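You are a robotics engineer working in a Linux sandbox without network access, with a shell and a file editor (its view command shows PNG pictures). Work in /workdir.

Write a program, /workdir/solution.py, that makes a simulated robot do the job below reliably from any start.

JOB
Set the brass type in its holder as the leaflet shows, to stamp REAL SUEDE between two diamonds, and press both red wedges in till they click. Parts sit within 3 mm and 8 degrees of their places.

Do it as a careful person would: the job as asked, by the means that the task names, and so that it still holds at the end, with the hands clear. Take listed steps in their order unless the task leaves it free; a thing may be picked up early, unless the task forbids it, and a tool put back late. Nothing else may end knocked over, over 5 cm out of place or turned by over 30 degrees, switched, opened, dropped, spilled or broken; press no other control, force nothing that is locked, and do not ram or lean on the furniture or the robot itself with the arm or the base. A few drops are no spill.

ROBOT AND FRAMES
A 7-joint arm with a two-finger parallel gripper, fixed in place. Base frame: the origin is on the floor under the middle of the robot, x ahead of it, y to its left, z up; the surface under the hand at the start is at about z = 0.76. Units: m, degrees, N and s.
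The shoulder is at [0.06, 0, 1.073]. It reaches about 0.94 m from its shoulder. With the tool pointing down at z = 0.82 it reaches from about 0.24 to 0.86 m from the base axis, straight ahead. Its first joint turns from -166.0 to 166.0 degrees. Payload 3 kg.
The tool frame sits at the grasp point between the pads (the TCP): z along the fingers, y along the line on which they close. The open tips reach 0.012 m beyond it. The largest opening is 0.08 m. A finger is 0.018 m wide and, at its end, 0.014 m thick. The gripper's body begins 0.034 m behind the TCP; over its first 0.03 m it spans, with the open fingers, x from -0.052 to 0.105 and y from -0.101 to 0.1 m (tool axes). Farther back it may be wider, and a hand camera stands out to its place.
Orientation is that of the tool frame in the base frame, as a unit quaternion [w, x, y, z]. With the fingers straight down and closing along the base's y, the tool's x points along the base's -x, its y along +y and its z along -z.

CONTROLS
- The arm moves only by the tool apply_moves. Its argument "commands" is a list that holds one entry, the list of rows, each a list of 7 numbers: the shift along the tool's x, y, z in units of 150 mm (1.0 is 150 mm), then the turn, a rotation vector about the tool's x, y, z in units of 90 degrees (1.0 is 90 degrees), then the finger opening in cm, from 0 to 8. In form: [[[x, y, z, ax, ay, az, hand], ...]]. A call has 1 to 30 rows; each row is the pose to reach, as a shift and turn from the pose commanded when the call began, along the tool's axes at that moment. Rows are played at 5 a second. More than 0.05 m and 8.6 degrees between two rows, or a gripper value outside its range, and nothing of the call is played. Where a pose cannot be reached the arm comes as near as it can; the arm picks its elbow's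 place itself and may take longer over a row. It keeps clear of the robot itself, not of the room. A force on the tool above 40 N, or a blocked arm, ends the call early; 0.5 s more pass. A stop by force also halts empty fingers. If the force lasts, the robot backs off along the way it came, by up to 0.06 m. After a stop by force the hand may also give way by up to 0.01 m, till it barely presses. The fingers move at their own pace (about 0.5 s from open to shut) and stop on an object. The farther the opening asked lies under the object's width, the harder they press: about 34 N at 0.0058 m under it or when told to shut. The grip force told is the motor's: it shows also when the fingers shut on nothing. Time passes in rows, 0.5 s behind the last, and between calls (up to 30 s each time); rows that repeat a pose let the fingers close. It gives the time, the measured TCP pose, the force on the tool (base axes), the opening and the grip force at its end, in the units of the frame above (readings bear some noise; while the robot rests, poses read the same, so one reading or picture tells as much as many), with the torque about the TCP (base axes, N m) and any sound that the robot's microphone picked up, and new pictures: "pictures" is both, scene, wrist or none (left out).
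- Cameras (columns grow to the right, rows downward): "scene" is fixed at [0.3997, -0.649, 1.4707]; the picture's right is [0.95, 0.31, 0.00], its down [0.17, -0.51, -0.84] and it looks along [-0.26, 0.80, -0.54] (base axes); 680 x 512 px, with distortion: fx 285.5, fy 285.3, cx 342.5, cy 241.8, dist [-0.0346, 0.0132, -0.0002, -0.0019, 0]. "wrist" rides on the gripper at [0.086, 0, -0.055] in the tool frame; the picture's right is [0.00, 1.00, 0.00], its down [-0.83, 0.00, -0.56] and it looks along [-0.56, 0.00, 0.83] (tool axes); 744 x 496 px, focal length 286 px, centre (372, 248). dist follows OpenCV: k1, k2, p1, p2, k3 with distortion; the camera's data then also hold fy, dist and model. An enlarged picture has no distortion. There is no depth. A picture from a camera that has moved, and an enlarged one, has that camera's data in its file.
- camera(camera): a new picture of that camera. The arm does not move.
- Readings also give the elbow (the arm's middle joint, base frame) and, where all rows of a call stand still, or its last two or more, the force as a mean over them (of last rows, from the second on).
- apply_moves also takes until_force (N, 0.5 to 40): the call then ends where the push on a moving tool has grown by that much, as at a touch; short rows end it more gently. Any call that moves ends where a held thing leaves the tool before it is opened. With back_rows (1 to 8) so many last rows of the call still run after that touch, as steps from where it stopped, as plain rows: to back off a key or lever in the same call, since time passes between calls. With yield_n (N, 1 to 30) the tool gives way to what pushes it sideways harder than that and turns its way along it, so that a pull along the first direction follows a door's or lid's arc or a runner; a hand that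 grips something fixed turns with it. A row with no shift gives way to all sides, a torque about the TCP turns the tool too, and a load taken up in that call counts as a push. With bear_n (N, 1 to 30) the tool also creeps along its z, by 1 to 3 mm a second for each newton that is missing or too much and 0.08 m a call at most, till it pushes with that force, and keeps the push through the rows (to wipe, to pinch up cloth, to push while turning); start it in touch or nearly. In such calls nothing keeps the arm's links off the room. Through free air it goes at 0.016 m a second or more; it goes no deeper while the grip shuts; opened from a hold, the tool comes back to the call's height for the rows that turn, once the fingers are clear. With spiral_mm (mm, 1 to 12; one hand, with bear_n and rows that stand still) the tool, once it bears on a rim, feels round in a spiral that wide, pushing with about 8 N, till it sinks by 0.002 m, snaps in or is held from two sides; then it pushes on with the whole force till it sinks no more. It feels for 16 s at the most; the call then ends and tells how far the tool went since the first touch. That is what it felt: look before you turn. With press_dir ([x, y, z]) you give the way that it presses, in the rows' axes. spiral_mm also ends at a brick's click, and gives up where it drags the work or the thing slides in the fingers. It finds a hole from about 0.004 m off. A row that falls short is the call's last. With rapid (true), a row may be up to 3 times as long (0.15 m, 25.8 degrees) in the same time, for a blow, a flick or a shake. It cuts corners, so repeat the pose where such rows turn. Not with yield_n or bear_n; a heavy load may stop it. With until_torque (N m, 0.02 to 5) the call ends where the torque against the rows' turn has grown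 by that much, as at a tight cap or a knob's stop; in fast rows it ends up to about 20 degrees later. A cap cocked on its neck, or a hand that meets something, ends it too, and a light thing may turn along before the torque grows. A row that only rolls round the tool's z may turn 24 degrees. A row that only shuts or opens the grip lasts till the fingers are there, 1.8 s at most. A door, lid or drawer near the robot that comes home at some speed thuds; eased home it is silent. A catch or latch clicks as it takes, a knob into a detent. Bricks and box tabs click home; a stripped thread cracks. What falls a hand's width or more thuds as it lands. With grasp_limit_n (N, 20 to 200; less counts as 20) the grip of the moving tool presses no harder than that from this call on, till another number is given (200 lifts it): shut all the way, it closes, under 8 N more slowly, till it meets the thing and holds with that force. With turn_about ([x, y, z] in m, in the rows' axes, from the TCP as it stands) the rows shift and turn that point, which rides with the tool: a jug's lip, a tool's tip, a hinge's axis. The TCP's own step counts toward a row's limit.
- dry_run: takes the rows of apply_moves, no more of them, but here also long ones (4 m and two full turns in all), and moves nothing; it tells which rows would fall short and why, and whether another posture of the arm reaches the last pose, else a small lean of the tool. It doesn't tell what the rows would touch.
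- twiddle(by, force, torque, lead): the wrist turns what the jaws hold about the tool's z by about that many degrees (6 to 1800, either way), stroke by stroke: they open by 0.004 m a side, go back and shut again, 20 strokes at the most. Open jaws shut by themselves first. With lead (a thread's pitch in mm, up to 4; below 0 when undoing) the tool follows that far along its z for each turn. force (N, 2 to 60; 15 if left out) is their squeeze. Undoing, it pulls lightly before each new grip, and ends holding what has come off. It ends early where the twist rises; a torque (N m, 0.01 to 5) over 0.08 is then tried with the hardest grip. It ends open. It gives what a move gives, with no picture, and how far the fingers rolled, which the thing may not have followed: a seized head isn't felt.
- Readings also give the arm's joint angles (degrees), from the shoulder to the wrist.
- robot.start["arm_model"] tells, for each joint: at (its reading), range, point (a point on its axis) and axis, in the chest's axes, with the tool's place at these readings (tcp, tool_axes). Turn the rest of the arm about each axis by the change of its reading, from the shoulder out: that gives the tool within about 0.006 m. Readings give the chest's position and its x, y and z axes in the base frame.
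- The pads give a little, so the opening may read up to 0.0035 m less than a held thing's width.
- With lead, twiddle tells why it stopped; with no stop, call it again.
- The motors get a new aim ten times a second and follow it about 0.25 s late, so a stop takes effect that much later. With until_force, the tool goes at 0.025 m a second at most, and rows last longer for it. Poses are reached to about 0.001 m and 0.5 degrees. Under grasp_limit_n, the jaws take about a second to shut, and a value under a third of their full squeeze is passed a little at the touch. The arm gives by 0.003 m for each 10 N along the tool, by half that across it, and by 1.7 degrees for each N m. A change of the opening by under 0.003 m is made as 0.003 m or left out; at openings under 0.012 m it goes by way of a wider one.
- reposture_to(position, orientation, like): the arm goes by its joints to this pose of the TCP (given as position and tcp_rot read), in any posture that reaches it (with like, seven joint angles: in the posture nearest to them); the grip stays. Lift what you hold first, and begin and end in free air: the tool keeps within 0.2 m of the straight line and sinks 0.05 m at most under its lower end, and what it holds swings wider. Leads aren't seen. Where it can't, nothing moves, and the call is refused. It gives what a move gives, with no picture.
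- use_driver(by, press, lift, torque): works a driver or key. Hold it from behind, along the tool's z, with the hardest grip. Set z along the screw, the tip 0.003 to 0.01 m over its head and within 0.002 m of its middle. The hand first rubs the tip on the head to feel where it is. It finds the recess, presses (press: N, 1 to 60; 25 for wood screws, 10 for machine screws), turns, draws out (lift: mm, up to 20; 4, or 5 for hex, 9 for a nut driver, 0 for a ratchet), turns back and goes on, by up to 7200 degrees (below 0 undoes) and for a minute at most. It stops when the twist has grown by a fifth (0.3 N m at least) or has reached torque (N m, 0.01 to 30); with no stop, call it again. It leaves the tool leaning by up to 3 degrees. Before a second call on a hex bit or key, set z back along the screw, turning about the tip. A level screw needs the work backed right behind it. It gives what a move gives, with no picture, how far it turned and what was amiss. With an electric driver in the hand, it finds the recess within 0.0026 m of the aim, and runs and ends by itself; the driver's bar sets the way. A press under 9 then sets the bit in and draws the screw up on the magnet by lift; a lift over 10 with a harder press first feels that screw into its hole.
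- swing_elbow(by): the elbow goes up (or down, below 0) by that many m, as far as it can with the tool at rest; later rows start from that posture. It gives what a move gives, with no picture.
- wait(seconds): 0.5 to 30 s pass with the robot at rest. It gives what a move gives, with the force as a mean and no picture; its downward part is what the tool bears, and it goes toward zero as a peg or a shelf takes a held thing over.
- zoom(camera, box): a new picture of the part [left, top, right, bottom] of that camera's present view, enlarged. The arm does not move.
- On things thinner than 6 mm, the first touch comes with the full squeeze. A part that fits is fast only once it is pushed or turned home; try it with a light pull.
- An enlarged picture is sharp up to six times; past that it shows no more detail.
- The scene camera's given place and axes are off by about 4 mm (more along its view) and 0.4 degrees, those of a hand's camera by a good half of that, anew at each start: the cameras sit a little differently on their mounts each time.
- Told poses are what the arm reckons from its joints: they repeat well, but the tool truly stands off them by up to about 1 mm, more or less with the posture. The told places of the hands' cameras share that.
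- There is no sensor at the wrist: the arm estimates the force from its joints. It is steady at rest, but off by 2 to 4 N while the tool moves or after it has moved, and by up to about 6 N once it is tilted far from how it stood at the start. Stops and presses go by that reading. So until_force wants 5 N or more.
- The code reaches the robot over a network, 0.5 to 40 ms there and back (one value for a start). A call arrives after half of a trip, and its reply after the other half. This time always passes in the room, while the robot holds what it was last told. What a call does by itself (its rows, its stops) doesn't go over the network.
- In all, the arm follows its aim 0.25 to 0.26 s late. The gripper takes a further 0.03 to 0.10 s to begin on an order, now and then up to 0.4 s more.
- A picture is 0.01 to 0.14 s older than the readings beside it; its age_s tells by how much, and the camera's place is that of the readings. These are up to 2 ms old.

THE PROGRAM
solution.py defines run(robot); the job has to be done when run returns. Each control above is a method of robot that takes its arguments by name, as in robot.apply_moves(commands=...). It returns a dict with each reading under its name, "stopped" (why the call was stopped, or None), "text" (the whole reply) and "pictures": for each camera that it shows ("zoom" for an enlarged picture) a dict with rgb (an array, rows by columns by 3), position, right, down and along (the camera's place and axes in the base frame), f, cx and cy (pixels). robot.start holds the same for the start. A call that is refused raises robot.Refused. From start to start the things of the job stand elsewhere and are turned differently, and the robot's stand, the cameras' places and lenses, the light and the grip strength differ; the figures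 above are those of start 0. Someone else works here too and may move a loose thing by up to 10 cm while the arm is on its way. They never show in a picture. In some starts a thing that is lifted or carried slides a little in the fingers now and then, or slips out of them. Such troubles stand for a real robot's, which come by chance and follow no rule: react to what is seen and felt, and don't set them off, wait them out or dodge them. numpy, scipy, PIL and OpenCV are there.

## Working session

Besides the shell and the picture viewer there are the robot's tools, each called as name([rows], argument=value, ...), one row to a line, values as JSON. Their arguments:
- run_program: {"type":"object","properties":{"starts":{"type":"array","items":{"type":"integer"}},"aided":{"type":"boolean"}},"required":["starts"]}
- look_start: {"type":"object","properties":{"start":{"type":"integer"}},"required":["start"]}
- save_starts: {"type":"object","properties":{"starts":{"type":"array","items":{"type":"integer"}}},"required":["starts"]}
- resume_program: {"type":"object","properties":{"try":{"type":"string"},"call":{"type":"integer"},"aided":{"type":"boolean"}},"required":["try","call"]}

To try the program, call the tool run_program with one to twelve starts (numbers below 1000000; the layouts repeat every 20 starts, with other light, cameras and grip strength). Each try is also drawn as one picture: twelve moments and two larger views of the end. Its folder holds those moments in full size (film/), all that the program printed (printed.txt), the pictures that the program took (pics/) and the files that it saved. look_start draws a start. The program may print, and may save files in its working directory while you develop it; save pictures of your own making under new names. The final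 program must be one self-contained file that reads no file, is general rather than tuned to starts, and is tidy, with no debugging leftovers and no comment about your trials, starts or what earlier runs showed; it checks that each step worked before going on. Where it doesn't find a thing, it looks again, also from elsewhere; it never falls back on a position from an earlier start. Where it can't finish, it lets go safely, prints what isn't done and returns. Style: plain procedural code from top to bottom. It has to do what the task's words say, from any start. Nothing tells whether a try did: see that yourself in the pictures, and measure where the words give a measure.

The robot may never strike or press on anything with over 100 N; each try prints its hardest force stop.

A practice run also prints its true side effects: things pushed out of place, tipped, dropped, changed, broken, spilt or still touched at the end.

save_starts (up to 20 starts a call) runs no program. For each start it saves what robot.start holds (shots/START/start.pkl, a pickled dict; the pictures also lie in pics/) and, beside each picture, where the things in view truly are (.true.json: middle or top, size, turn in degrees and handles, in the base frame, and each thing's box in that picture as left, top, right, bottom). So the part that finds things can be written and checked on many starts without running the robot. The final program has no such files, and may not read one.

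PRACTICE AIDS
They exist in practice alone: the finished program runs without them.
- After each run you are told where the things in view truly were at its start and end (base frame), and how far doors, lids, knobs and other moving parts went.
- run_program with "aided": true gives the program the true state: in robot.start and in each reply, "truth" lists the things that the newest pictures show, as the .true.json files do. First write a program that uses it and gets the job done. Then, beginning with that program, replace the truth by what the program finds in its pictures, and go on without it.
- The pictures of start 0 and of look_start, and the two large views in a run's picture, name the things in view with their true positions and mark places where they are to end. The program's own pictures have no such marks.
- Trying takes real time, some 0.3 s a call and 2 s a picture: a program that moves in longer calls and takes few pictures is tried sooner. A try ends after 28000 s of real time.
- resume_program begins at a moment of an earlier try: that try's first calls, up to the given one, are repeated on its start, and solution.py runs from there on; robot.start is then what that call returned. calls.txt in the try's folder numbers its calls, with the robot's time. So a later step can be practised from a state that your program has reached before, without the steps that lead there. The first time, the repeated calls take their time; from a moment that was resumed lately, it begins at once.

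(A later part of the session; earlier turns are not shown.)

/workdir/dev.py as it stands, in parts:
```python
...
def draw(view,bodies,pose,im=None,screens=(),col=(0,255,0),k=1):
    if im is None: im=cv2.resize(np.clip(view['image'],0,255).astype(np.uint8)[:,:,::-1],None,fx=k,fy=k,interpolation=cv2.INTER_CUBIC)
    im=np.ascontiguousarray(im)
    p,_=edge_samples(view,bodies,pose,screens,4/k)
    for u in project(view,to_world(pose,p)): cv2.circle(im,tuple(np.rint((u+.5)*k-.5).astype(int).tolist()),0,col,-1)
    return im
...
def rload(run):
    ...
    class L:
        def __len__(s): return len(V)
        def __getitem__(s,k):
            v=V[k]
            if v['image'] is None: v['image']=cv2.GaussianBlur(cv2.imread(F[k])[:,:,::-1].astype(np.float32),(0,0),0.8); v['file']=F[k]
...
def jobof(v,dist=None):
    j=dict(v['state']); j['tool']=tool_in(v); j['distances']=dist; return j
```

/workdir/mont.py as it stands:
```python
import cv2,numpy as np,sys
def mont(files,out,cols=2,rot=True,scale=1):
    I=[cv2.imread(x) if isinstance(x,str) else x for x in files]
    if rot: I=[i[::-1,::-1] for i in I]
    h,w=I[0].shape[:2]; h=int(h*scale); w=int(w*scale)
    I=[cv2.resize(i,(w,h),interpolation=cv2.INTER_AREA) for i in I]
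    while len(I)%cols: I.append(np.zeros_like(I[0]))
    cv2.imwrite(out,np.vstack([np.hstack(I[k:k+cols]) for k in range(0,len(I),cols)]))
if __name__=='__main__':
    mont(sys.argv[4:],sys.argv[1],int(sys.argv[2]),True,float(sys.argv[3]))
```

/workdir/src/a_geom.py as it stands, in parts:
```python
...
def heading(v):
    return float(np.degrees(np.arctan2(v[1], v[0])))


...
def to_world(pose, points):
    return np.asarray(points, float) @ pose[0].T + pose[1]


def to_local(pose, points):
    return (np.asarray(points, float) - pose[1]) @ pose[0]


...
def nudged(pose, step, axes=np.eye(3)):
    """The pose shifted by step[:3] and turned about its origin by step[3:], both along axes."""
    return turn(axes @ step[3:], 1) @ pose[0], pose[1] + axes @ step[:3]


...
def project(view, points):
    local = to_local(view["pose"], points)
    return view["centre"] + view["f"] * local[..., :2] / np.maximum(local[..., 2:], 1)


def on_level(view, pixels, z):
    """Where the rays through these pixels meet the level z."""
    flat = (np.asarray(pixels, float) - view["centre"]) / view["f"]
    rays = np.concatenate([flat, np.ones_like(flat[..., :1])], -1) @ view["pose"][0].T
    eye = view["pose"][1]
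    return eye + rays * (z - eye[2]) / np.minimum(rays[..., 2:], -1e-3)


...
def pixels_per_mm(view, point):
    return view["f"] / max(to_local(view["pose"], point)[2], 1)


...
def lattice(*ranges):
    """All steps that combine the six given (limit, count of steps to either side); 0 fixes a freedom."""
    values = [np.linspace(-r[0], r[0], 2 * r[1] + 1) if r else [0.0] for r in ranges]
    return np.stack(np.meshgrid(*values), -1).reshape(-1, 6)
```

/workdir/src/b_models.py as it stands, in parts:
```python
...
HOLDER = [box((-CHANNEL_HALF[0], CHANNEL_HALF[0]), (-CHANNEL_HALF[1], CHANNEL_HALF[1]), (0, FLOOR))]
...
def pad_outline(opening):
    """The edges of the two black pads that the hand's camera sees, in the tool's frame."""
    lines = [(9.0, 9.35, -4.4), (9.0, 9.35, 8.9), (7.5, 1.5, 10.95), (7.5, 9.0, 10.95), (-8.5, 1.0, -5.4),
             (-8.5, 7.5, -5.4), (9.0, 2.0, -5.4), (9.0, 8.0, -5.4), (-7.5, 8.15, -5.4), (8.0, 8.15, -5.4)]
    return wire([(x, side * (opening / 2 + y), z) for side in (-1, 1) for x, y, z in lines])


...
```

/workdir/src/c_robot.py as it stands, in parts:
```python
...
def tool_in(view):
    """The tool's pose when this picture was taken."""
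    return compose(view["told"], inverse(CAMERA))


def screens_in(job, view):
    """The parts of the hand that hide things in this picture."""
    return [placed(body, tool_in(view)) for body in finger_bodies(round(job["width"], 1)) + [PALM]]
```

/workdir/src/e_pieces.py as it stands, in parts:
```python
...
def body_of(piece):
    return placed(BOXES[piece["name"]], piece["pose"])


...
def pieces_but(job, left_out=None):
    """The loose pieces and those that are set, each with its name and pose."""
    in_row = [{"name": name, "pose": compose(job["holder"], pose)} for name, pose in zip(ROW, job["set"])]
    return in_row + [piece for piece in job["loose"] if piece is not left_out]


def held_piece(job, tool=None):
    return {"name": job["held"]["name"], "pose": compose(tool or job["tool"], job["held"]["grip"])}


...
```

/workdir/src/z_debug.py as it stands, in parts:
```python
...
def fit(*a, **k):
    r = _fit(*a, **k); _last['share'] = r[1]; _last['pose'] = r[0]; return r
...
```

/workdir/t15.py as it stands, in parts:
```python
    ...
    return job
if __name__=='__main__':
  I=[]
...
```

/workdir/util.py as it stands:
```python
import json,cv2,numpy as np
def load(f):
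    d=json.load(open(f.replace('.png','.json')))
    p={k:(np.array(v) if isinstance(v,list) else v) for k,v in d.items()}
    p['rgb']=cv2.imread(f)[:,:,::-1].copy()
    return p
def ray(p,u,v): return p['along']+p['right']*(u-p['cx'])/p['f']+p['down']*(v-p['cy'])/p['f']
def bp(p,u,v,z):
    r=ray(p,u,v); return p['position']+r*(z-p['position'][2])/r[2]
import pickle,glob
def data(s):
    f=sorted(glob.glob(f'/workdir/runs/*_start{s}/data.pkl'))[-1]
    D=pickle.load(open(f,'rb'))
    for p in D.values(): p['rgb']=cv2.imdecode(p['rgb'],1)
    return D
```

View /workdir/pics/m.png

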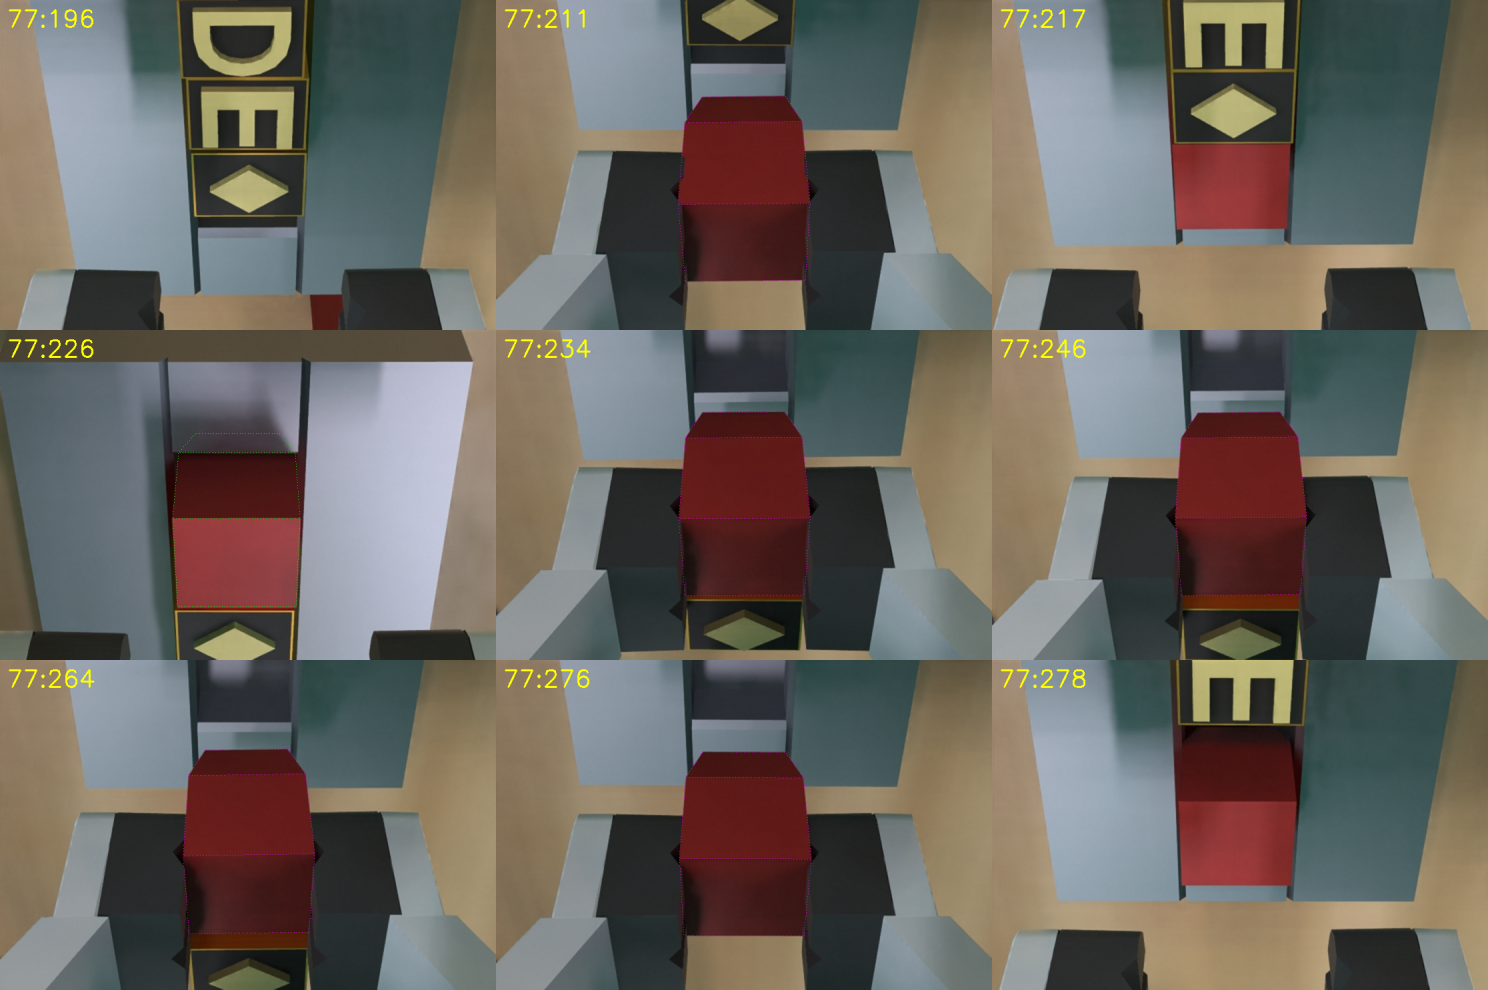

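```bash
cd /workdir && grep -n calibrate runs/02[67]*/log.txt | cut -c1-170; grep -n -E " (23[6-9]|24[01]|29[2-6])\.[0-9]" runs/027_start77/calls.txt | cut -c1-330; head -3 runs/027_start77/calls.txt | cut -c1-300
```

```text
runs/026_start62/log.txt:1:  25.1  calibrate -> 0.22 [-3.66 -1.62  4.85 -0.22 -0.02  0.03] [432.35 546.06 769.13] -45.14 
runs/026_start64/log.txt:1:  23.6  calibrate -> 0.27 [ 1.97 -1.51 -4.1   0.17 -0.08  0.04] [432.5  546.27 769.39] -45.09 
runs/026_start65/log.txt:1:  24.4  calibrate -> 0.15 [ 0.03  0.92 -3.56 -0.07 -0.18 -0.02] [433.24 403.6  768.82] -45.20 
runs/026_start66/log.txt:1:  23.9  calibrate -> 0.25 [ 1.65  2.19 -1.97  0.24 -0.13 -0.08] [362.59 545.82 769.08] -45.41 
runs/026_start67/log.txt:1:  23.4  calibrate -> 0.20 [ 1.16  1.12  0.44  0.09 -0.1   0.2 ] [397.25 440.05 768.03] -44.78 
runs/026_start69/log.txt:1:  23.7  calibrate -> 0.20 [-1.48  0.81  8.26 -0.19 -0.19 -0.02] [396.72 581.24 768.78] -44.89 
runs/027_start21/log.txt:1:  22.6  calibrate -> 0.20 [-1.24  0.23 -5.02  0.01 -0.08  0.24] [468.02 510.21 769.11] -44.99 
runs/027_start70/log.txt:1:  23.9  calibrate -> 0.17 [ 0.28  1.95 -3.97  0.17  0.12  0.02] [502.04 547.53 768.46] -44.71 
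runs/027_start73/log.txt:1:  23.0  calibrate -> 0.35 [-2.31 -0.05  3.35 -0.02  0.11  0.01] [361.66 476.02 768.2 ] -45.20 
runs/027_start75/log.txt:1:  25.4  calibrate -> 0.20 [-1.27  0.7   6.62  0.02  0.23 -0.3 ] [326.71 510.97 768.99] -44.92 
runs/027_start76/log.txt:1:  22.5  calibrate -> 0.20 [-2.11  1.87  0.18 -0.28 -0.05  0.21] [397.13 369.15 769.32] -44.93 
runs/027_start77/log.txt:1:  22.6  calibrate -> 0.31 [-0.39  1.68 -1.32 -0.82 -0.01  0.16] [396.41 439.46 767.96] -44.95 
runs/027_start98/log.txt:1:  23.7  calibrate -> 0.23 [ 0.76 -1.11  1.85  0.15  0.03  0.26] [538.85 510.05 768.73] -45.09 
runs/027_start99/log.txt:1:  24.5  calibrate -> 0.21 [ 0.32  0.55  3.    0.24 -0.34  0.1 ] [431.58 475.61 769.25] -45.07 
210:210 238.0 s apply_moves
211:211 239.3 s apply_moves
212:212 240.2 s apply_moves
213:213 241.5 s apply_moves
214:214 241.5 s zoom
215:215 241.7 s dry_run
254:254 293.4 s apply_moves
255:255 294.7 s apply_moves
256:256 295.5 s apply_moves
257:257 296.9 s apply_moves
258:258 296.9 s zoom
1 1.4 s apply_moves
2 2.7 s apply_moves
3 2.7 s camera
```

```bash
cd /workdir && cat > t31.py <<'E'
# seat measurements by hand orientation
import sys,re,glob,numpy as np
for d in sorted(sum([glob.glob(f'/workdir/runs/{a}*') for a in sys.argv[1:]],[])):
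    A={0:[],1:[]}; Zs=[]; G={0:[],1:[]}
    for l in open(d+'/log.txt'):
        w=l.split()
        if len(w)>2 and w[1]=='let_go':
            yaw=float(re.search(r' y(-?\d+)',l).group(1)); z=float(l.split('[')[1].split(']')[0].split()[2])
        if len(w)>2 and w[1]=='sits_in_place':
            v=[float(x) for x in re.findall(r'-?\d+\.\d*',l.split('[')[1])]
            A[int(abs((yaw-135+180)%360-180)<30)].append(v[0]); Zs.append(z)
    print(d[-11:],'y-45',np.round(A[0],1).tolist(),'| y135',np.round(A[1],1).tolist(),'| z %.1f..%.1f'%(min(Zs),max(Zs)))
E
python3 t31.py 017 018 019 021 026 027
```

```text
017_start44 y-45 [-0.1, -1.6, 0.8, -1.0, -0.8] | y135 [-0.1, 0.0, 0.0, 0.2, -0.1, -0.5, 1.0, 0.5, -0.2] | z 37.2..39.5
017_start46 y-45 [-0.6, -0.2, -1.4] | y135 [0.2, 0.3, 0.4, 0.4, -0.6, -0.4, -0.1, 0.8, -0.2, 0.7, 1.2] | z 37.5..40.2
017_start61 y-45 [-0.5, -0.4, -0.6, -0.5, 0.0] | y135 [-0.1, 0.0, 0.0, 0.4, -0.8, -0.4, 0.5, -0.2, -0.5] | z 37.3..39.9
017_start63 y-45 [-0.0] | y135 [-0.7, -0.0, -0.0, 0.3, 0.3, -0.1, 0.1, -0.3, 0.5, 0.2, 0.6, 0.1, 0.6] | z 37.7..39.9
018_start40 y-45 [-0.4, -0.0, 0.0, -0.1, -0.7, -0.1] | y135 [-0.4, 0.0, 0.5, 0.4, 0.2, -0.0, -0.1, 0.3] | z 37.6..40.0
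018_start42 y-45 [-0.3, 0.4, 0.3, 0.9, 0.4, 0.3, -0.4] | y135 [0.4, 0.0, 0.1, -0.0, -0.4, -0.5, -0.2] | z 37.2..39.5
018_start47 y-45 [-0.6, -0.3, -0.3] | y135 [-1.1, -1.0, -0.2, -0.1, 0.1, -1.2, 0.1, -0.5, -0.3, -0.6, -0.9] | z 37.2..39.5
018_start48 y-45 [-0.0, 0.1, -0.2, -0.7, -0.3, -0.3, 0.0, 0.0, -0.5, 0.1] | y135 [-0.3, -1.0, -0.5, -0.5] | z 37.4..41.6
018_start49 y-45 [0.1] | y135 [0.3, 0.5, 0.4, 0.5, -0.4, -0.1, -0.0, -0.4, -0.0, -0.5, -0.0, -0.5, 1.1] | z 37.7..40.4
018_start50 y-45 [-0.4, 0.5, -0.3, 0.4, 0.6] | y135 [-0.0, -0.1, 0.5, 0.6, 0.5, 0.7, 0.1] | z 37.2..39.7
019_start51 y-45 [-0.1, -0.1, -0.5, -1.0, -0.3] | y135 [-1.0, -1.3, -0.8, -0.0, -0.8, -0.5, -0.2, -1.2, 0.5] | z 37.6..39.2
019_start52 y-45 [-0.7, -0.3, -0.3, 0.3, 0.2, 0.1, 0.4, 0.6] | y135 [-0.3, -0.4, 0.4, 0.4, 0.2, 0.2, 0.2] | z 36.9..45.6
019_start54 y-45 [-0.5, 0.4] | y135 [-0.7, -1.6, -0.7, -0.8, -0.2, -1.2, 0.1, -1.3, 0.3, 0.5, 0.2, 1.6] | z 37.1..40.6
021_start52 y-45 [-1.1, -0.2, -0.6, -0.2, 0.3, -0.3] | y135 [0.3, 0.6, 0.5, 0.2, -0.0, 0.4, 0.2, 0.0] | z 37.0..39.9
026_start62 y-45 [-0.6, -0.4, -0.9, -0.6, -0.5, -0.8] | y135 [-0.0, -0.1, -0.8, -0.3, -0.5, -0.6, -0.8, -0.4] | z 37.2..40.0
026_start64 y-45 [-0.4, -0.5, -0.1, 0.0, -0.5, -1.1] | y135 [-0.0, 0.1, 0.4, -0.2, -0.2, -0.4, -0.6, -0.7] | z 37.5..40.2
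026_start65 y-45 [-0.6, 0.1, 0.2, 0.9, 0.7, 0.5, -0.2, -0.1] | y135 [0.3, 0.5, -0.1, -0.5, -0.5, 0.1] | z 36.9..41.6
026_start66 y-45 [-1.3, -0.2, -0.4, -0.6, -0.9, -0.1, -0.1] | y135 [-0.1, -0.3, 0.3, -0.5, -0.2, -0.2, 1.2] | z 36.7..40.1
026_start67 y-45 [-0.6, -0.2, 0.3, -0.5, 0.5, 1.2, -0.5] | y135 [0.1, 0.8, 0.4, -0.1, 1.0, 1.4, 1.1] | z 37.3..41.3
026_start69 y-45 [-0.6, 0.1] | y135 [-0.1, -0.3, -0.0, 0.3, 0.8, 0.4, 0.2, 0.3, -0.1, 0.2, -0.1, 0.7] | z 37.0..40.8
027_start21 y-45 [-1.2, -0.2, -0.1, -0.2] | y135 [0.4, 0.1, 0.2, 0.2, 0.9, 0.0, 0.4, 0.6, 0.1, 0.5] | z 37.8..41.4
027_start70 y-45 [-0.8, -0.5, 0.3, 0.3, -0.3] | y135 [-0.1, 0.2, -0.2, -0.7, 0.2, -0.0, 0.3, 0.1, -0.9] | z 37.4..39.5
027_start73 y-45 [0.3, -0.3, -0.6] | y135 [-0.1, -0.2, -0.6, -1.2, -1.2, -0.6, -0.8, -0.9, -0.1, -0.9, 0.7] | z 37.0..39.5
027_start75 y-45 [-1.0, -0.4, -0.5, -0.1] | y135 [-1.2, -0.9, -1.2, -0.7, -0.6, -0.4, -1.3, -1.5, -0.3, -2.1, 1.0] | z 37.0..40.3
027_start76 y-45 [-1.0, 0.3, 0.3] | y135 [0.0, 0.3, -0.8, -1.2, -0.4, -0.1, -0.6, -0.6, -0.7, -0.6, -0.0] | z 36.9..39.6
027_start77 y-45 [-2.3, -1.8, -1.5, -2.6, -2.4, -1.8] | y135 [1.7, 1.1, 0.0, 1.5, 1.2, -0.4, 1.3, -0.0, 0.8, 0.7, 2.2, -0.9, 0.7] | z 37.3..38.7
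027_start98 y-45 [-0.7, 0.4, -0.8] | y135 [0.2, -0.1, 0.1, 0.8, 0.4, 0.7, -0.6, -0.0, -0.8, -0.6, -0.7] | z 37.0..41.1
027_start99 y-45 [-0.4, -0.7, -0.2, -0.2, -0.8, -0.7] | y135 [-0.3, -0.7, 0.1, 0.1, -0.5, -0.3, -0.8, 0.5] | z 36.8..41.6
```

```bash
cd /workdir && cat > t32.py <<'E'
from dev import *
import sys
V,dist=rload(sys.argv[1])
k0=[k for k in range(12) if 20<V[k]['state']['width']<28][0]
ims=[]
holder=V[k0]['state']['holder']
for k in range(k0,k0+5):
    v=V[k]; j=jobof(v)
    if k<k0+2:
        outline=pad_outline(j['width']); tool=tool_in(v)
        pose,share,m=fit([v],[outline],tool,(4,4,4,0,0,0),lattice((9,13),(9,13),(9,13),0,0,0),axes=tool[0],spacing=4)
        print(k,'pad',j['width'],to_local(tool,pose[1]),share); im=draw(v,[outline],pose)
    else:
        pose,share,m=fit([v],HOLDER,holder,(6,6,6,.5,.5,1),lattice((12,12),(12,12),(10,8),0,0,0),screens_in(j,v))
        print(k,'hold',to_local(holder,pose[1]),share,Rotation.from_matrix(holder[0].T@pose[0]).as_rotvec(degrees=True)); im=draw(v,HOLDER,pose,screens=screens_in(j,v))
    ims.append(im)
mont(ims,'pics/m.png',2,False,1)
E
python3 t32.py 027_start77
```

```text
2 pad 24.400000000000002 [1.08 0.52 3.51] 0.7848144273868274
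3 pad 80.0 [1.09 0.53 3.27] 0.782633139007632
4 hold [-2.97  4.29  0.74] 0.9040667391966218 [0.23 0.39 0.04]
5 hold [-0.01  2.17  0.65] 0.833809780885375 [ 0.63 -0.13 -0.03]
6 hold [3.72 3.85 1.16] 0.8567348732152562 [-0.13 -0.42 -0.05]
```

View /workdir/pics/m.png

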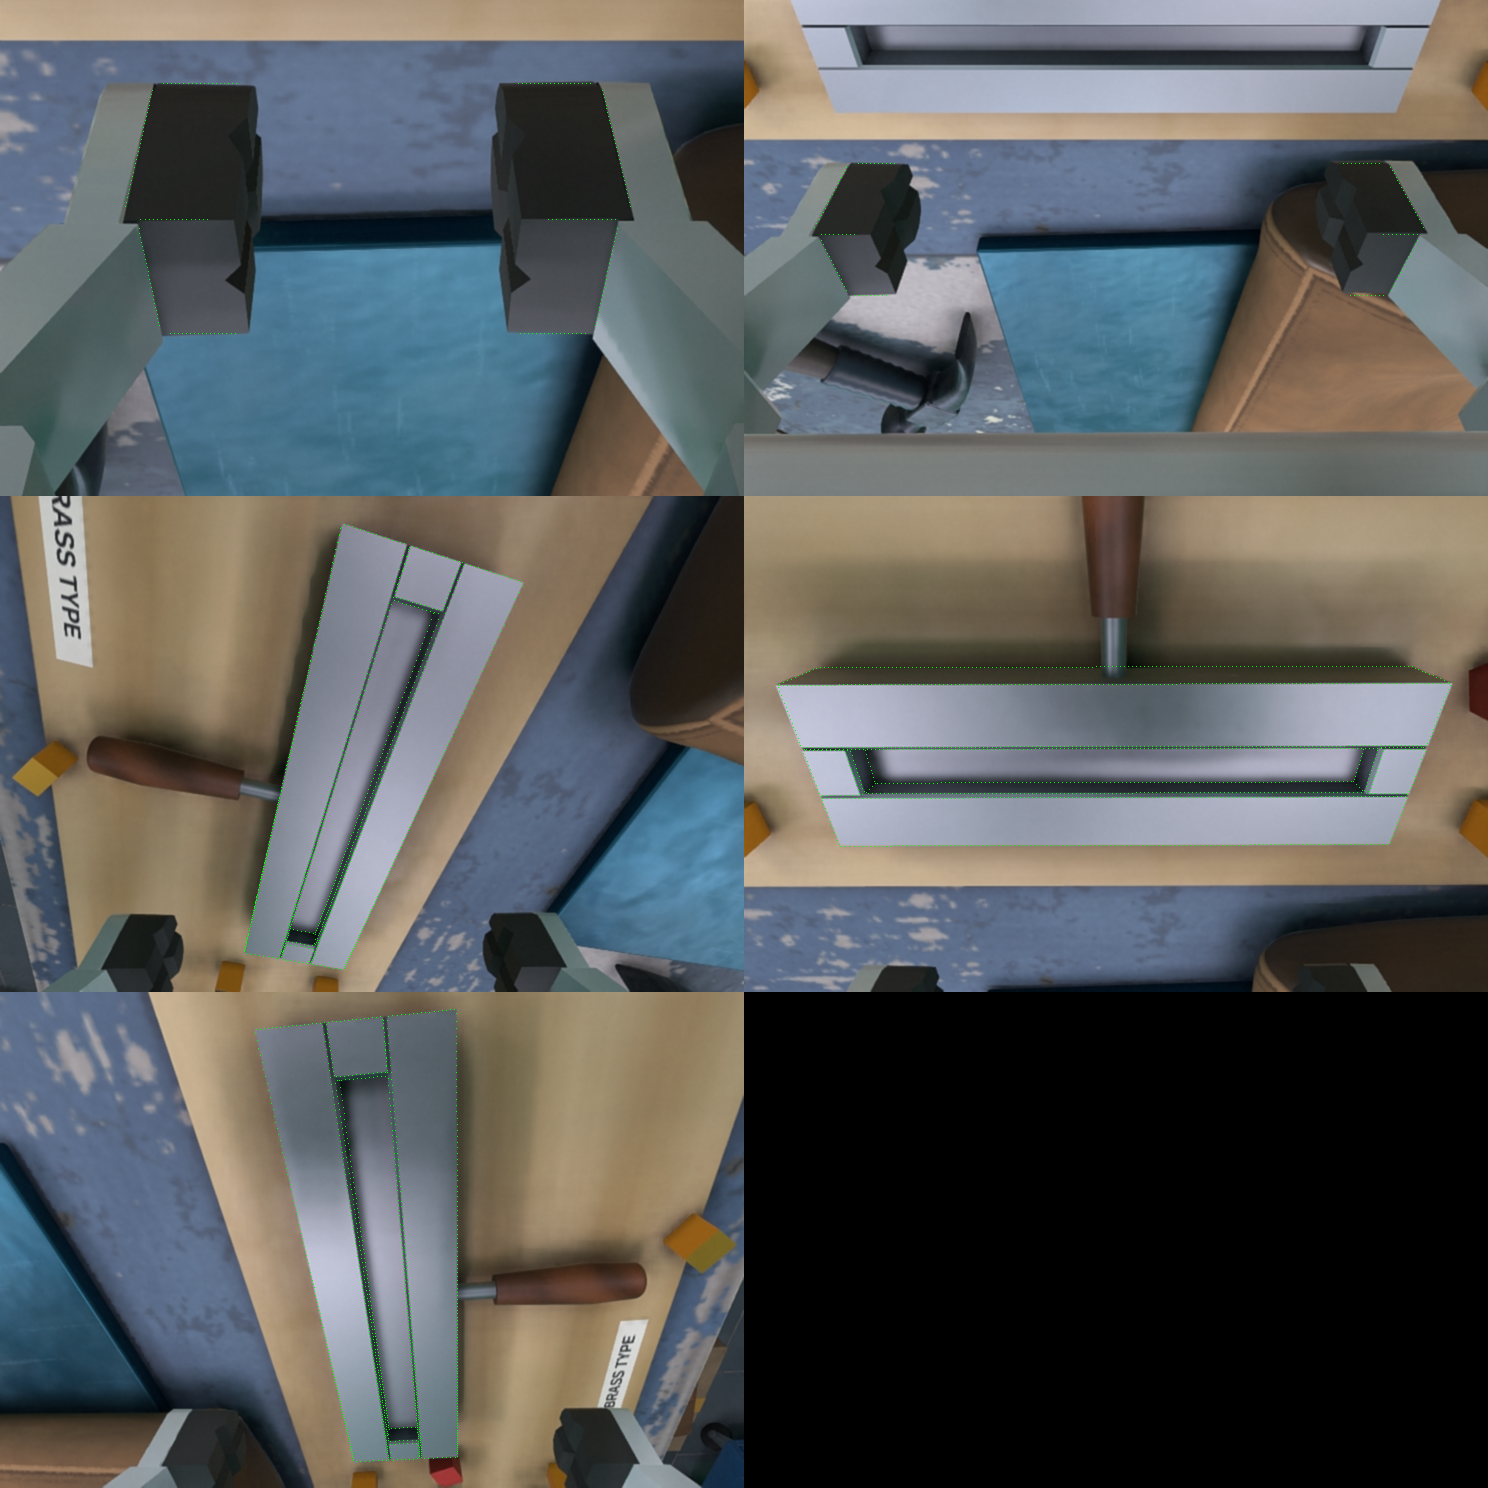

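```bash
cd /workdir && cat > t33.py <<'E'
from dev import *
import sys
ims=[]
for r in sys.argv[1:]:
    V,dist=rload(r)
    k=[k for k in range(12) if 20<V[k]['state']['width']<28][0]
    v=V[k]; j=jobof(v); outline=pad_outline(j['width']); tool=tool_in(v)
    pose,share,m=fit([v],[outline],tool,(4,4,4,0,0,0),lattice((9,13),(9,13),(9,13),0,0,0),axes=tool[0],spacing=4)
    print(r,to_local(tool,pose[1]),share)
    im=draw(v,[outline],pose,k=2)
    for u in m[0][2][m[0][4]>.3]: cv2.circle(im,tuple(np.rint((u+.5)*2-.5).astype(int).tolist()),1,(0,0,255),-1)
    c=project(v,to_world(pose,[3,-19,0]))*2
    ims.append(cv2.getRectSubPix(im,(480,640),tuple(map(float,c))))
mont(ims,'pics/m.png',3,False,1)
E
python3 t33.py 027_start77 027_start73 026_start65
```

```text
027_start77 [1.08 0.52 3.51] 0.7848144273868274
027_start73 [ 1.82  2.14 -2.74] 0.8727237681798112
026_start65 [-1.21  0.28  3.6 ] 0.8667309652798432
```

View /workdir/pics/m.png

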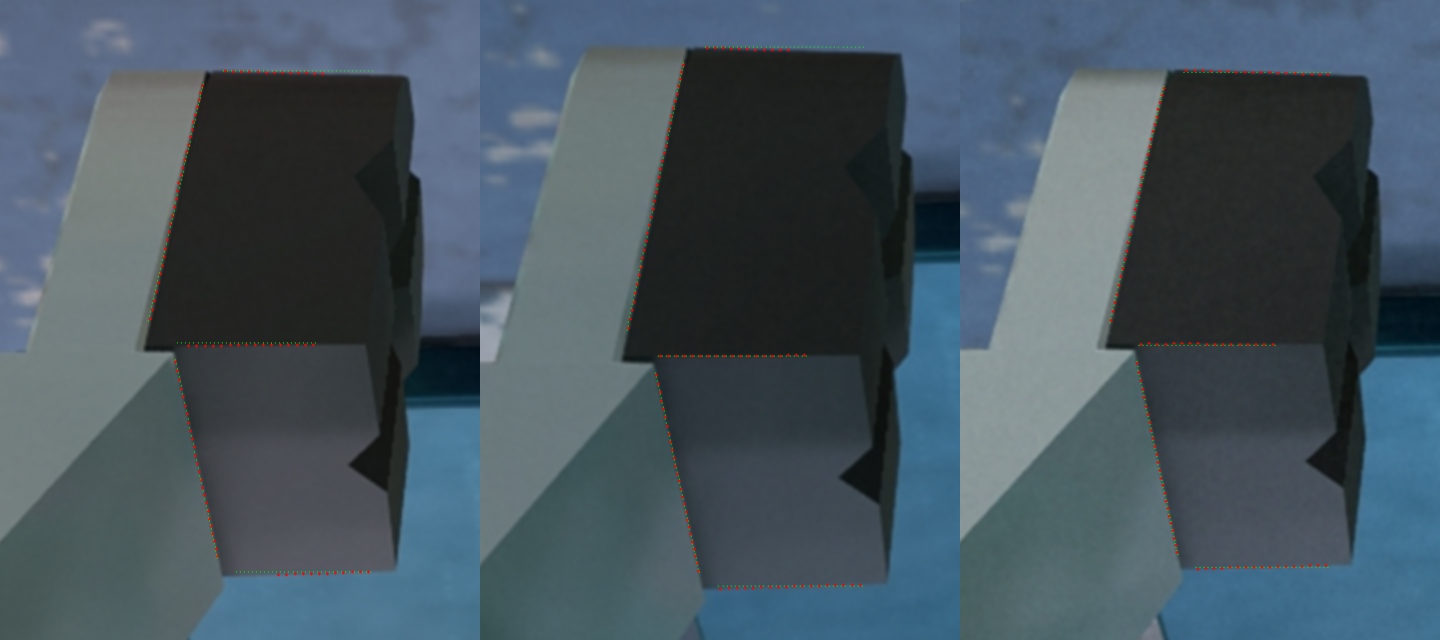

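```bash
cd /workdir && cat > t34.py <<'E'
from dev import *
import sys
V,dist=rload(sys.argv[1])
k0=[k for k in range(12) if 20<V[k]['state']['width']<28][0]
H=V[k0+6]['state']['holder']; f0=V[k0+5]['f']
for k in range(k0+2,len(V)):
    v=V[k]
    if not(k<k0+5 or (abs(v['f']-f0)<1 and v['state']['held'] and np.abs(to_local(H,tool_in(v)[1])[1])<5)): continue
    j=jobof(v); j['mount']=V[k0+6]['state']['mount']; v=dict(v,pose=nudged(v['told'],j['mount'],v['told'][0]))
    ps=pieces_but(j)+([held_piece(j)] if j['held'] else [])
    pose,share,m=fit([v],HOLDER,H,(3,3,3,1,1,1),lattice((3,6),(3,6),(2,2),0,0,0),screens_in(j,v)+[body_of(p) for p in ps],H[0],3)
    t=tool_in(v); print(k,'tool',to_local(H,t[1]).round(0),'yaw %.0f'%(heading(t[0][:,1])-90),'| holder off',to_local(H,pose[1]),Rotation.from_matrix(H[0].T@pose[0]).as_rotvec(degrees=True),'%.2f'%share)
E
python3 t34.py 027_start77 | head -24; python3 t34.py 026_start62 | head -14
```

```text
4 tool [-21. -10. 115.] yaw -30 | holder off [-0.21  0.21  0.11] [ 0.53 -0.37  0.04] 0.90
5 tool [ -1.  14. 115.] yaw 45 | holder off [-0.08  0.8  -0.54] [ 1.48 -0.06 -0.05] 0.83
6 tool [ 21.  -6. 115.] yaw -230 | holder off [ 0.28 -0.05  0.5 ] [-0.21  0.38 -0.06] 0.86
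35 tool [81.  1. 67.] yaw -225 | holder off [0.28 0.13 0.33] [-0.44  0.61 -0.  ] 0.72
40 tool [62.  0. 67.] yaw -225 | holder off [0.21 0.42 0.39] [-0.31  0.63 -0.01] 0.73
45 tool [49.  0. 66.] yaw -225 | holder off [0.55 0.5  0.3 ] [-0.29  0.53  0.01] 0.74
50 tool [38.  1. 67.] yaw -225 | holder off [0.36 0.34 0.19] [-0.16  0.52 -0.03] 0.74
55 tool [25. -0. 66.] yaw -225 | holder off [0.69 0.4  0.08] [-0.25  0.51  0.  ] 0.74
64 tool [13.  1. 66.] yaw -224 | holder off [0.5  0.34 0.11] [-0.35  0.46  0.  ] 0.84
71 tool [ 1.  1. 67.] yaw -225 | holder off [0.75 0.31 0.06] [-0.22  0.54  0.01] 0.82
76 tool [-15.   0.  66.] yaw -45 | holder off [-0.78  0.18  0.16] [-0.38 -0.45 -0.02] 0.81
95 tool [-14.   0.  67.] yaw -45 | holder off [-0.54  0.24  0.25] [-0.25 -0.42 -0.02] 0.80
100 tool [-27.   0.  68.] yaw -45 | holder off [-0.72  0.15  0.54] [-0.46 -0.46 -0.  ] 0.77
105 tool [-39.   0.  67.] yaw -44 | holder off [-0.69  0.26  0.5 ] [-0.49 -0.57  0.01] 0.77
134 tool [-35.   1.  68.] yaw -225 | holder off [ 0.95  0.69 -0.14] [-0.22  0.66 -0.03] 0.86
139 tool [-52.   1.  67.] yaw -45 | holder off [-1.2   0.24  0.79] [-0.49 -0.39  0.05] 0.73
171 tool [-48.   1.  68.] yaw -225 | holder off [-0.01  0.88 -0.22] [-0.11  0.67  0.23] 0.83
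186 tool [-63.   0.  67.] yaw -45 | holder off [-0.57  0.45  0.65] [-0.48 -0.63  0.03] 0.70
195 tool [-72.  -0.  68.] yaw -225 | holder off [ 1.12  0.27 -0.59] [-0.84  0.57 -0.  ] 0.83
212 tool [-82.  -0.  66.] yaw -225 | holder off [ 1.34  0.57 -0.59] [-0.93  0.62  0.03] 0.83
214 tool [-80.   1.  65.] yaw -226 | holder off [ 1.27  0.65 -0.64] [ 0.12  0.63 -0.03] 0.91
216 tool [-81.   1.  65.] yaw -226 | holder off [ 1.02  0.66 -0.49] [-0.37  0.62 -0.03] 0.84
229 tool [-81.   1.  67.] yaw -225 | holder off [ 1.29  0.77 -0.8 ] [0.05 0.57 0.06] 0.87
231 tool [-81.   1.  65.] yaw -225 | holder off [ 1.17  0.41 -0.75] [-0.87  0.63  0.02] 0.87
4 tool [-23.  -8. 124.] yaw -30 | holder off [-0.35  0.18 -0.21] [0.61 0.5  0.12] 0.86
5 tool [ -4.  17. 124.] yaw 45 | holder off [-0.05  0.43 -0.31] [ 0.56  0.09 -0.01] 0.80
6 tool [ 16.  -4. 124.] yaw -230 | holder off [0.35 0.04 0.18] [ 0.26 -0.33  0.01] 0.81
38 tool [79.  1. 67.] yaw -45 | holder off [-0.6   0.58  0.17] [-0.3   0.29  0.05] 0.74
43 tool [60.  1. 67.] yaw -45 | holder off [0.   0.42 0.22] [-0.24  0.28  0.05] 0.75
48 tool [48.  1. 68.] yaw -45 | holder off [0.   0.32 0.21] [-0.14  0.24  0.06] 0.74
53 tool [36.  1. 68.] yaw -45 | holder off [0.   0.42 0.36] [-0.41  0.19  0.04] 0.76
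58 tool [24.  1. 69.] yaw -226 | holder off [0.   1.   0.03] [ 0.14 -0.2   0.06] 0.70
67 tool [12.  1. 67.] yaw -225 | holder off [ 0.12  0.69 -0.08] [ 0.2  -0.27  0.1 ] 0.79
76 tool [-0.  1. 69.] yaw -226 | holder off [0.36 0.82 0.23] [ 0.45 -0.22  0.06] 0.75
81 tool [-13.   1.  70.] yaw -225 | holder off [0.64 0.93 0.44] [ 0.32 -0.14  0.07] 0.82
86 tool [-24.   1.  67.] yaw -225 | holder off [0.4  0.84 0.24] [ 0.18 -0.17  0.08] 0.81
105 tool [-37.   1.  68.] yaw -225 | holder off [-0.    0.95  0.02] [ 0.56 -0.17  0.06] 0.80
130 tool [-49.   1.  68.] yaw -225 | holder off [-0.    0.8   0.37] [ 0.78 -0.21  0.1 ] 0.82
```

```bash
cd /workdir && cat > t35.py <<'E'
# collect matches for calibration studies
from dev import *
import sys,os
from multiprocessing import Pool
def slim(m): return [({k:v for k,v in a[0].items() if k in('told','pose','f','centre')},)+tuple(a[1:]) for a in m]
def one(r):
    V,dist=rload(r)
    k0=[k for k in range(12) if 20<V[k]['state']['width']<28][0]
    holder=V[k0]['state']['holder']; pads=[];sights=[];near=[]
    for k in range(k0,k0+5):
        v=V[k]; j=jobof(v)
        if k<k0+2:
            outline=pad_outline(j['width']); tool=tool_in(v)
            pads+=[(tool,m) for m in slim(fit([v],[outline],tool,(4,4,4,0,0,0),lattice((9,13),(9,13),(9,13),0,0,0),axes=tool[0],spacing=4)[2])]
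        else: sights+=slim(fit([v],HOLDER,holder,(6,6,6,.5,.5,1),lattice((12,12),(12,12),(10,8),0,0,0),screens_in(j,v))[2])
    H=V[k0+6]['state']['holder']; f0=V[k0+5]['f']
    for k in range(k0+8,len(V)):
        if not (abs(V[k]['f']-f0)<1 and V[k]['state']['held'] and np.abs(to_local(H,tool_in(V[k])[1])[1])<5 and abs(to_local(H,tool_in(V[k])[1])[0])<95): continue
        v=V[k]; j=jobof(v); ps=pieces_but(j)+[held_piece(j)]
        pose,share,m=fit([v],HOLDER,H,(3,3,3,1,1,1),lattice((3,6),(3,6),(2,2),0,0,0),screens_in(j,v)+[body_of(p) for p in ps],H[0],3)
        near.append((slim(m)[0],pose)); v['image']=None
    return r,(holder,pads,sights,near,V[k0+6]['state']['mount'],H)
R=[os.path.basename(d) for a in ('018','019','021','026','027') for d in sorted(glob.glob(f'runs/{a}*'))]
pickle.dump(dict(Pool(2).map(one,R)),open('cal.pkl','wb'))
E
time python3 t35.py
cat > t36.py <<'E'
from dev import *
D=pickle.load(open('cal.pkl','rb'))
def across(match,mount,pose):
    view,points,pixels,normals,trust=match
    m=dict(view,pose=nudged(view['told'],mount,view['told'][0]))
    return ((project(m,to_world(pose,points))-pixels)*normals).sum(1)*np.sqrt(trust)/pixels_per_mm(view,pose[1])
def solve(holder,pads,sights,wp=3,wt=0,wr=0,wtilt=0):
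    n=len(sights)
    def f(e):
        moved=nudged(holder,np.r_[e[6:9],e[10:12]*(wtilt>0),e[9]]); out=[wp*across(m,e[:6],t) for t,m in pads]
        for i,s in enumerate(sights): out.append(across(s,e[:6],(moved[0],moved[1]+e[12+3*i:15+3*i]*(wt>0))))
        r=np.concatenate(out); r=np.sign(r)*np.sqrt(2*.09*(np.sqrt(1+r**2/.09)-1))
        return np.r_[r,wr*e[3:6],max(wtilt,1e-3)*e[10:12],max(wt,1e-3)*e[12:]]
    e=least_squares(f,np.zeros(12+3*n),method='lm').x
    return e[:6],nudged(holder,np.r_[e[6:9],0,0,e[9]])
def metric(near,mount,H):
    out=[]
    for (view,*_),pose in near:
        t=to_local(pose,tool_in(view)[1]); P=to_world(pose,[t[0],0,36]); sgn=np.sign(tool_in(view)[0][:,0]@H[0][:,0])
        m=dict(view,pose=nudged(view['told'],mount,view['told'][0]))
        x=to_local(H,on_level(m,project(view,P),H[1][2]+36))[0]-t[0]
        seen=to_world(m['pose'],to_local(view['pose'],P)); z=to_local(H,seen)[2]-36
        Rm=m['pose'][0]@view['pose'][0].T@pose[0]; tilt=Rotation.from_matrix(H[0].T@Rm).as_rotvec(degrees=True)[1]
        out.append((sgn,x,z,tilt))
    o=np.array(out); a,b=o[o[:,0]>0],o[o[:,0]<0]
    if not len(a) or not len(b): return np.full(4,np.nan)
    a,b=a.mean(0),b.mean(0); return np.array([(a[1]-b[1])/2,(a[1]+b[1])/2,(a[2]+b[2])/2,(a[3]-b[3])/2])
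if __name__=='__main__':
  for kw in [{},dict(wr=4),dict(wr=10),dict(wt=2),dict(wt=2,wr=4),dict(wt=1,wr=4,wtilt=6),dict(wt=4,wr=8,wtilt=6),dict(wr=100),dict(wp=1),dict(wp=1,wr=8)]:
    M=np.array([metric(d[3],*solve(*d[:3],**kw)) for d in D.values()])
    print(kw,'mean',np.nanmean(M,0),'sd',np.nanstd(M,0),'max',np.nanmax(abs(M),0),'77:',M[list(D).index('027_start77')])
E
time python3 t36.py
```

```text
Still running in the background as job /tmp/bash_jobs.1000/8f1509eaa2b2 (pid 6145).
```

```bash
cat /tmp/bash_jobs.1000/8f1509eaa2b2/stdout /tmp/bash_jobs.1000/8f1509eaa2b2/stderr; ps aux --sort=-%cpu | head -5 | cut -c1-150; ls -la /workdir/cal.pkl
```

```text
USER       PID %CPU %MEM    VSZ   RSS TTY      STAT START   TIME COMMAND
root        51  0.8  0.0      0     0 ?        S    Dec24   3:06 [kswapd0]
root         1  0.4  0.3  66188 13728 ?        S<Ll Dec24   1:36 /process_api --firecracker-init --addr 0.0.0.0:2024 --max-ws-buffer-size 32768 --blocls: cannot access '/workdir/cal.pkl': No such file or directory
```

```bash
kill -- -$(cat /tmp/bash_jobs.1000/8f1509eaa2b2/pid); cd /workdir && python3 - <<'E'
s=open('dev.py').read()
s=s.replace("        def __len__(s): return len(V)\n","        raw=V\n        def __len__(s): return len(V)\n")
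open('dev.py','w').write(s)
s=open('t35.py').read()
s=s.replace("        if not (abs(V[k]['f']-f0)<1 and V[k]['state']['held'] and np.abs(to_local(H,tool_in(V[k])[1])[1])<5 and abs(to_local(H,tool_in(V[k])[1])[0])<95): continue","        u=V.raw[k]\n        if not (abs(u['f']-f0)<1 and u['state']['held'] and np.abs(to_local(H,tool_in(u)[1])[1])<5 and abs(to_local(H,tool_in(u)[1])[0])<95): continue")
open('t35.py','w').write(s)
E
time timeout 400 python3 t35.py
cat > t36.py <<'E'
from dev import *
D=pickle.load(open('cal.pkl','rb'))
def across(match,mount,pose):
    view,points,pixels,normals,trust=match
    m=dict(view,pose=nudged(view['told'],mount,view['told'][0]))
    return ((project(m,to_world(pose,points))-pixels)*normals).sum(1)*np.sqrt(trust)/pixels_per_mm(view,pose[1])
def solve(holder,pads,sights,wp=3,wt=0,wr=0,wtilt=0):
    n=len(sights)
    def f(e):
        moved=nudged(holder,np.r_[e[6:9],e[10:12]*(wtilt>0),e[9]]); out=[wp*across(m,e[:6],t) for t,m in pads]
        for i,s in enumerate(sights): out.append(across(s,e[:6],(moved[0],moved[1]+e[12+3*i:15+3*i]*(wt>0))))
        r=np.concatenate(out); r=np.sign(r)*np.sqrt(2*.09*(np.sqrt(1+r**2/.09)-1))
        return np.r_[r,wr*e[3:6],max(wtilt,1e-3)*e[10:12],max(wt,1e-3)*e[12:]]
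    e=least_squares(f,np.zeros(12+3*n),max_nfev=25).x
    return e[:6],nudged(holder,np.r_[e[6:9],0,0,e[9]])
def metric(near,mount,H):
    out=[]
    for (view,*_),pose in near:
        t=to_local(pose,tool_in(view)[1]); P=to_world(pose,[t[0],0,36]); sgn=np.sign(tool_in(view)[0][:,0]@H[0][:,0])
        m=dict(view,pose=nudged(view['told'],mount,view['told'][0]))
        x=to_local(H,on_level(m,project(view,P),H[1][2]+36))[0]-t[0]
        seen=to_world(m['pose'],to_local(view['pose'],P)); z=to_local(H,seen)[2]-36
        Rm=m['pose'][0]@view['pose'][0].T@pose[0]; tilt=Rotation.from_matrix(H[0].T@Rm).as_rotvec(degrees=True)[1]
        out.append((sgn,x,z,tilt))
    o=np.array(out); a,b=o[o[:,0]>0],o[o[:,0]<0]
    if not len(a) or not len(b): return np.full(4,np.nan)
    a,b=a.mean(0),b.mean(0); return np.array([(a[1]-b[1])/2,(a[1]+b[1])/2,(a[2]+b[2])/2,(a[3]-b[3])/2])
if __name__=='__main__':
  for kw in [{},dict(wr=4),dict(wr=10),dict(wt=2),dict(wt=2,wr=4),dict(wt=1,wr=4,wtilt=6),dict(wt=4,wr=8,wtilt=6),dict(wr=100),dict(wp=1),dict(wp=1,wr=8)]:
    M=np.array([metric(d[3],*solve(*d[:3],**kw)) for d in D.values()])
    print(kw,'mean',np.nanmean(M,0),'sd',np.nanstd(M,0),'max',np.nanmax(abs(M),0),'77:',M[list(D).index('027_start77')],flush=True)
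E
time timeout 170 python3 t36.py
```

```text
{} mean [-0.07  0.07  0.21 -0.09] sd [0.4  0.26 0.22 0.16] max [1.05 1.01 0.57 0.54] 77: [1.05 0.17 0.15 0.54]
{'wr': 4} mean [-0.08  0.07  0.21 -0.09] sd [0.39 0.25 0.22 0.14] max [0.97 1.01 0.57 0.47] 77: [0.97 0.18 0.21 0.47]
{'wr': 10} mean [-0.08  0.07  0.22 -0.1 ] sd [0.36 0.25 0.23 0.11] max [0.84 1.01 0.57 0.28] 77: [0.68 0.18 0.37 0.24]
{'wt': 2} mean [ 0.07  0.02  0.12 -0.1 ] sd [0.41 0.28 0.19 0.09] max [1.52 0.82 0.39 0.23] 77: [1.52 0.12 0.21 0.07]
{'wt': 2, 'wr': 4} mean [ 0.06  0.02  0.12 -0.1 ] sd [0.41 0.28 0.19 0.08] max [1.51 0.81 0.37 0.23] 77: [1.51 0.13 0.24 0.03]
{'wt': 1, 'wr': 4, 'wtilt': 6} mean [ 0.05  0.03  0.12 -0.09] sd [0.42 0.28 0.21 0.08] max [1.55 0.8  0.38 0.22] 77: [ 1.55  0.14  0.31 -0.08]
{'wt': 4, 'wr': 8, 'wtilt': 6} mean [-0.    0.04  0.18 -0.09] sd [0.37 0.26 0.16 0.08] max [1.25 0.81 0.41 0.25] 77: [1.25 0.16 0.26 0.15]
{'wr': 100} mean [-0.09  0.06  0.22 -0.11] sd [0.37 0.22 0.25 0.15] max [0.92 0.87 0.62 0.45] 77: [ 0.07  0.06  0.58 -0.27]
{'wp': 1} mean [-0.1   0.07  0.2  -0.11] sd [0.43 0.27 0.21 0.1 ] max [1.1  1.05 0.57 0.25] 77: [0.66 0.18 0.09 0.22]
{'wp': 1, 'wr': 8} mean [-0.09  0.07  0.2  -0.11] sd [0.39 0.26 0.2  0.07] max [1.   1.04 0.56 0.26] 77: [0.42 0.14 0.19 0.04]
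real	0m35.638s
user	1m6.410s
sys	0m3.011s

real	0m20.431s
user	0m40.265s
sys	0m0.092s
```

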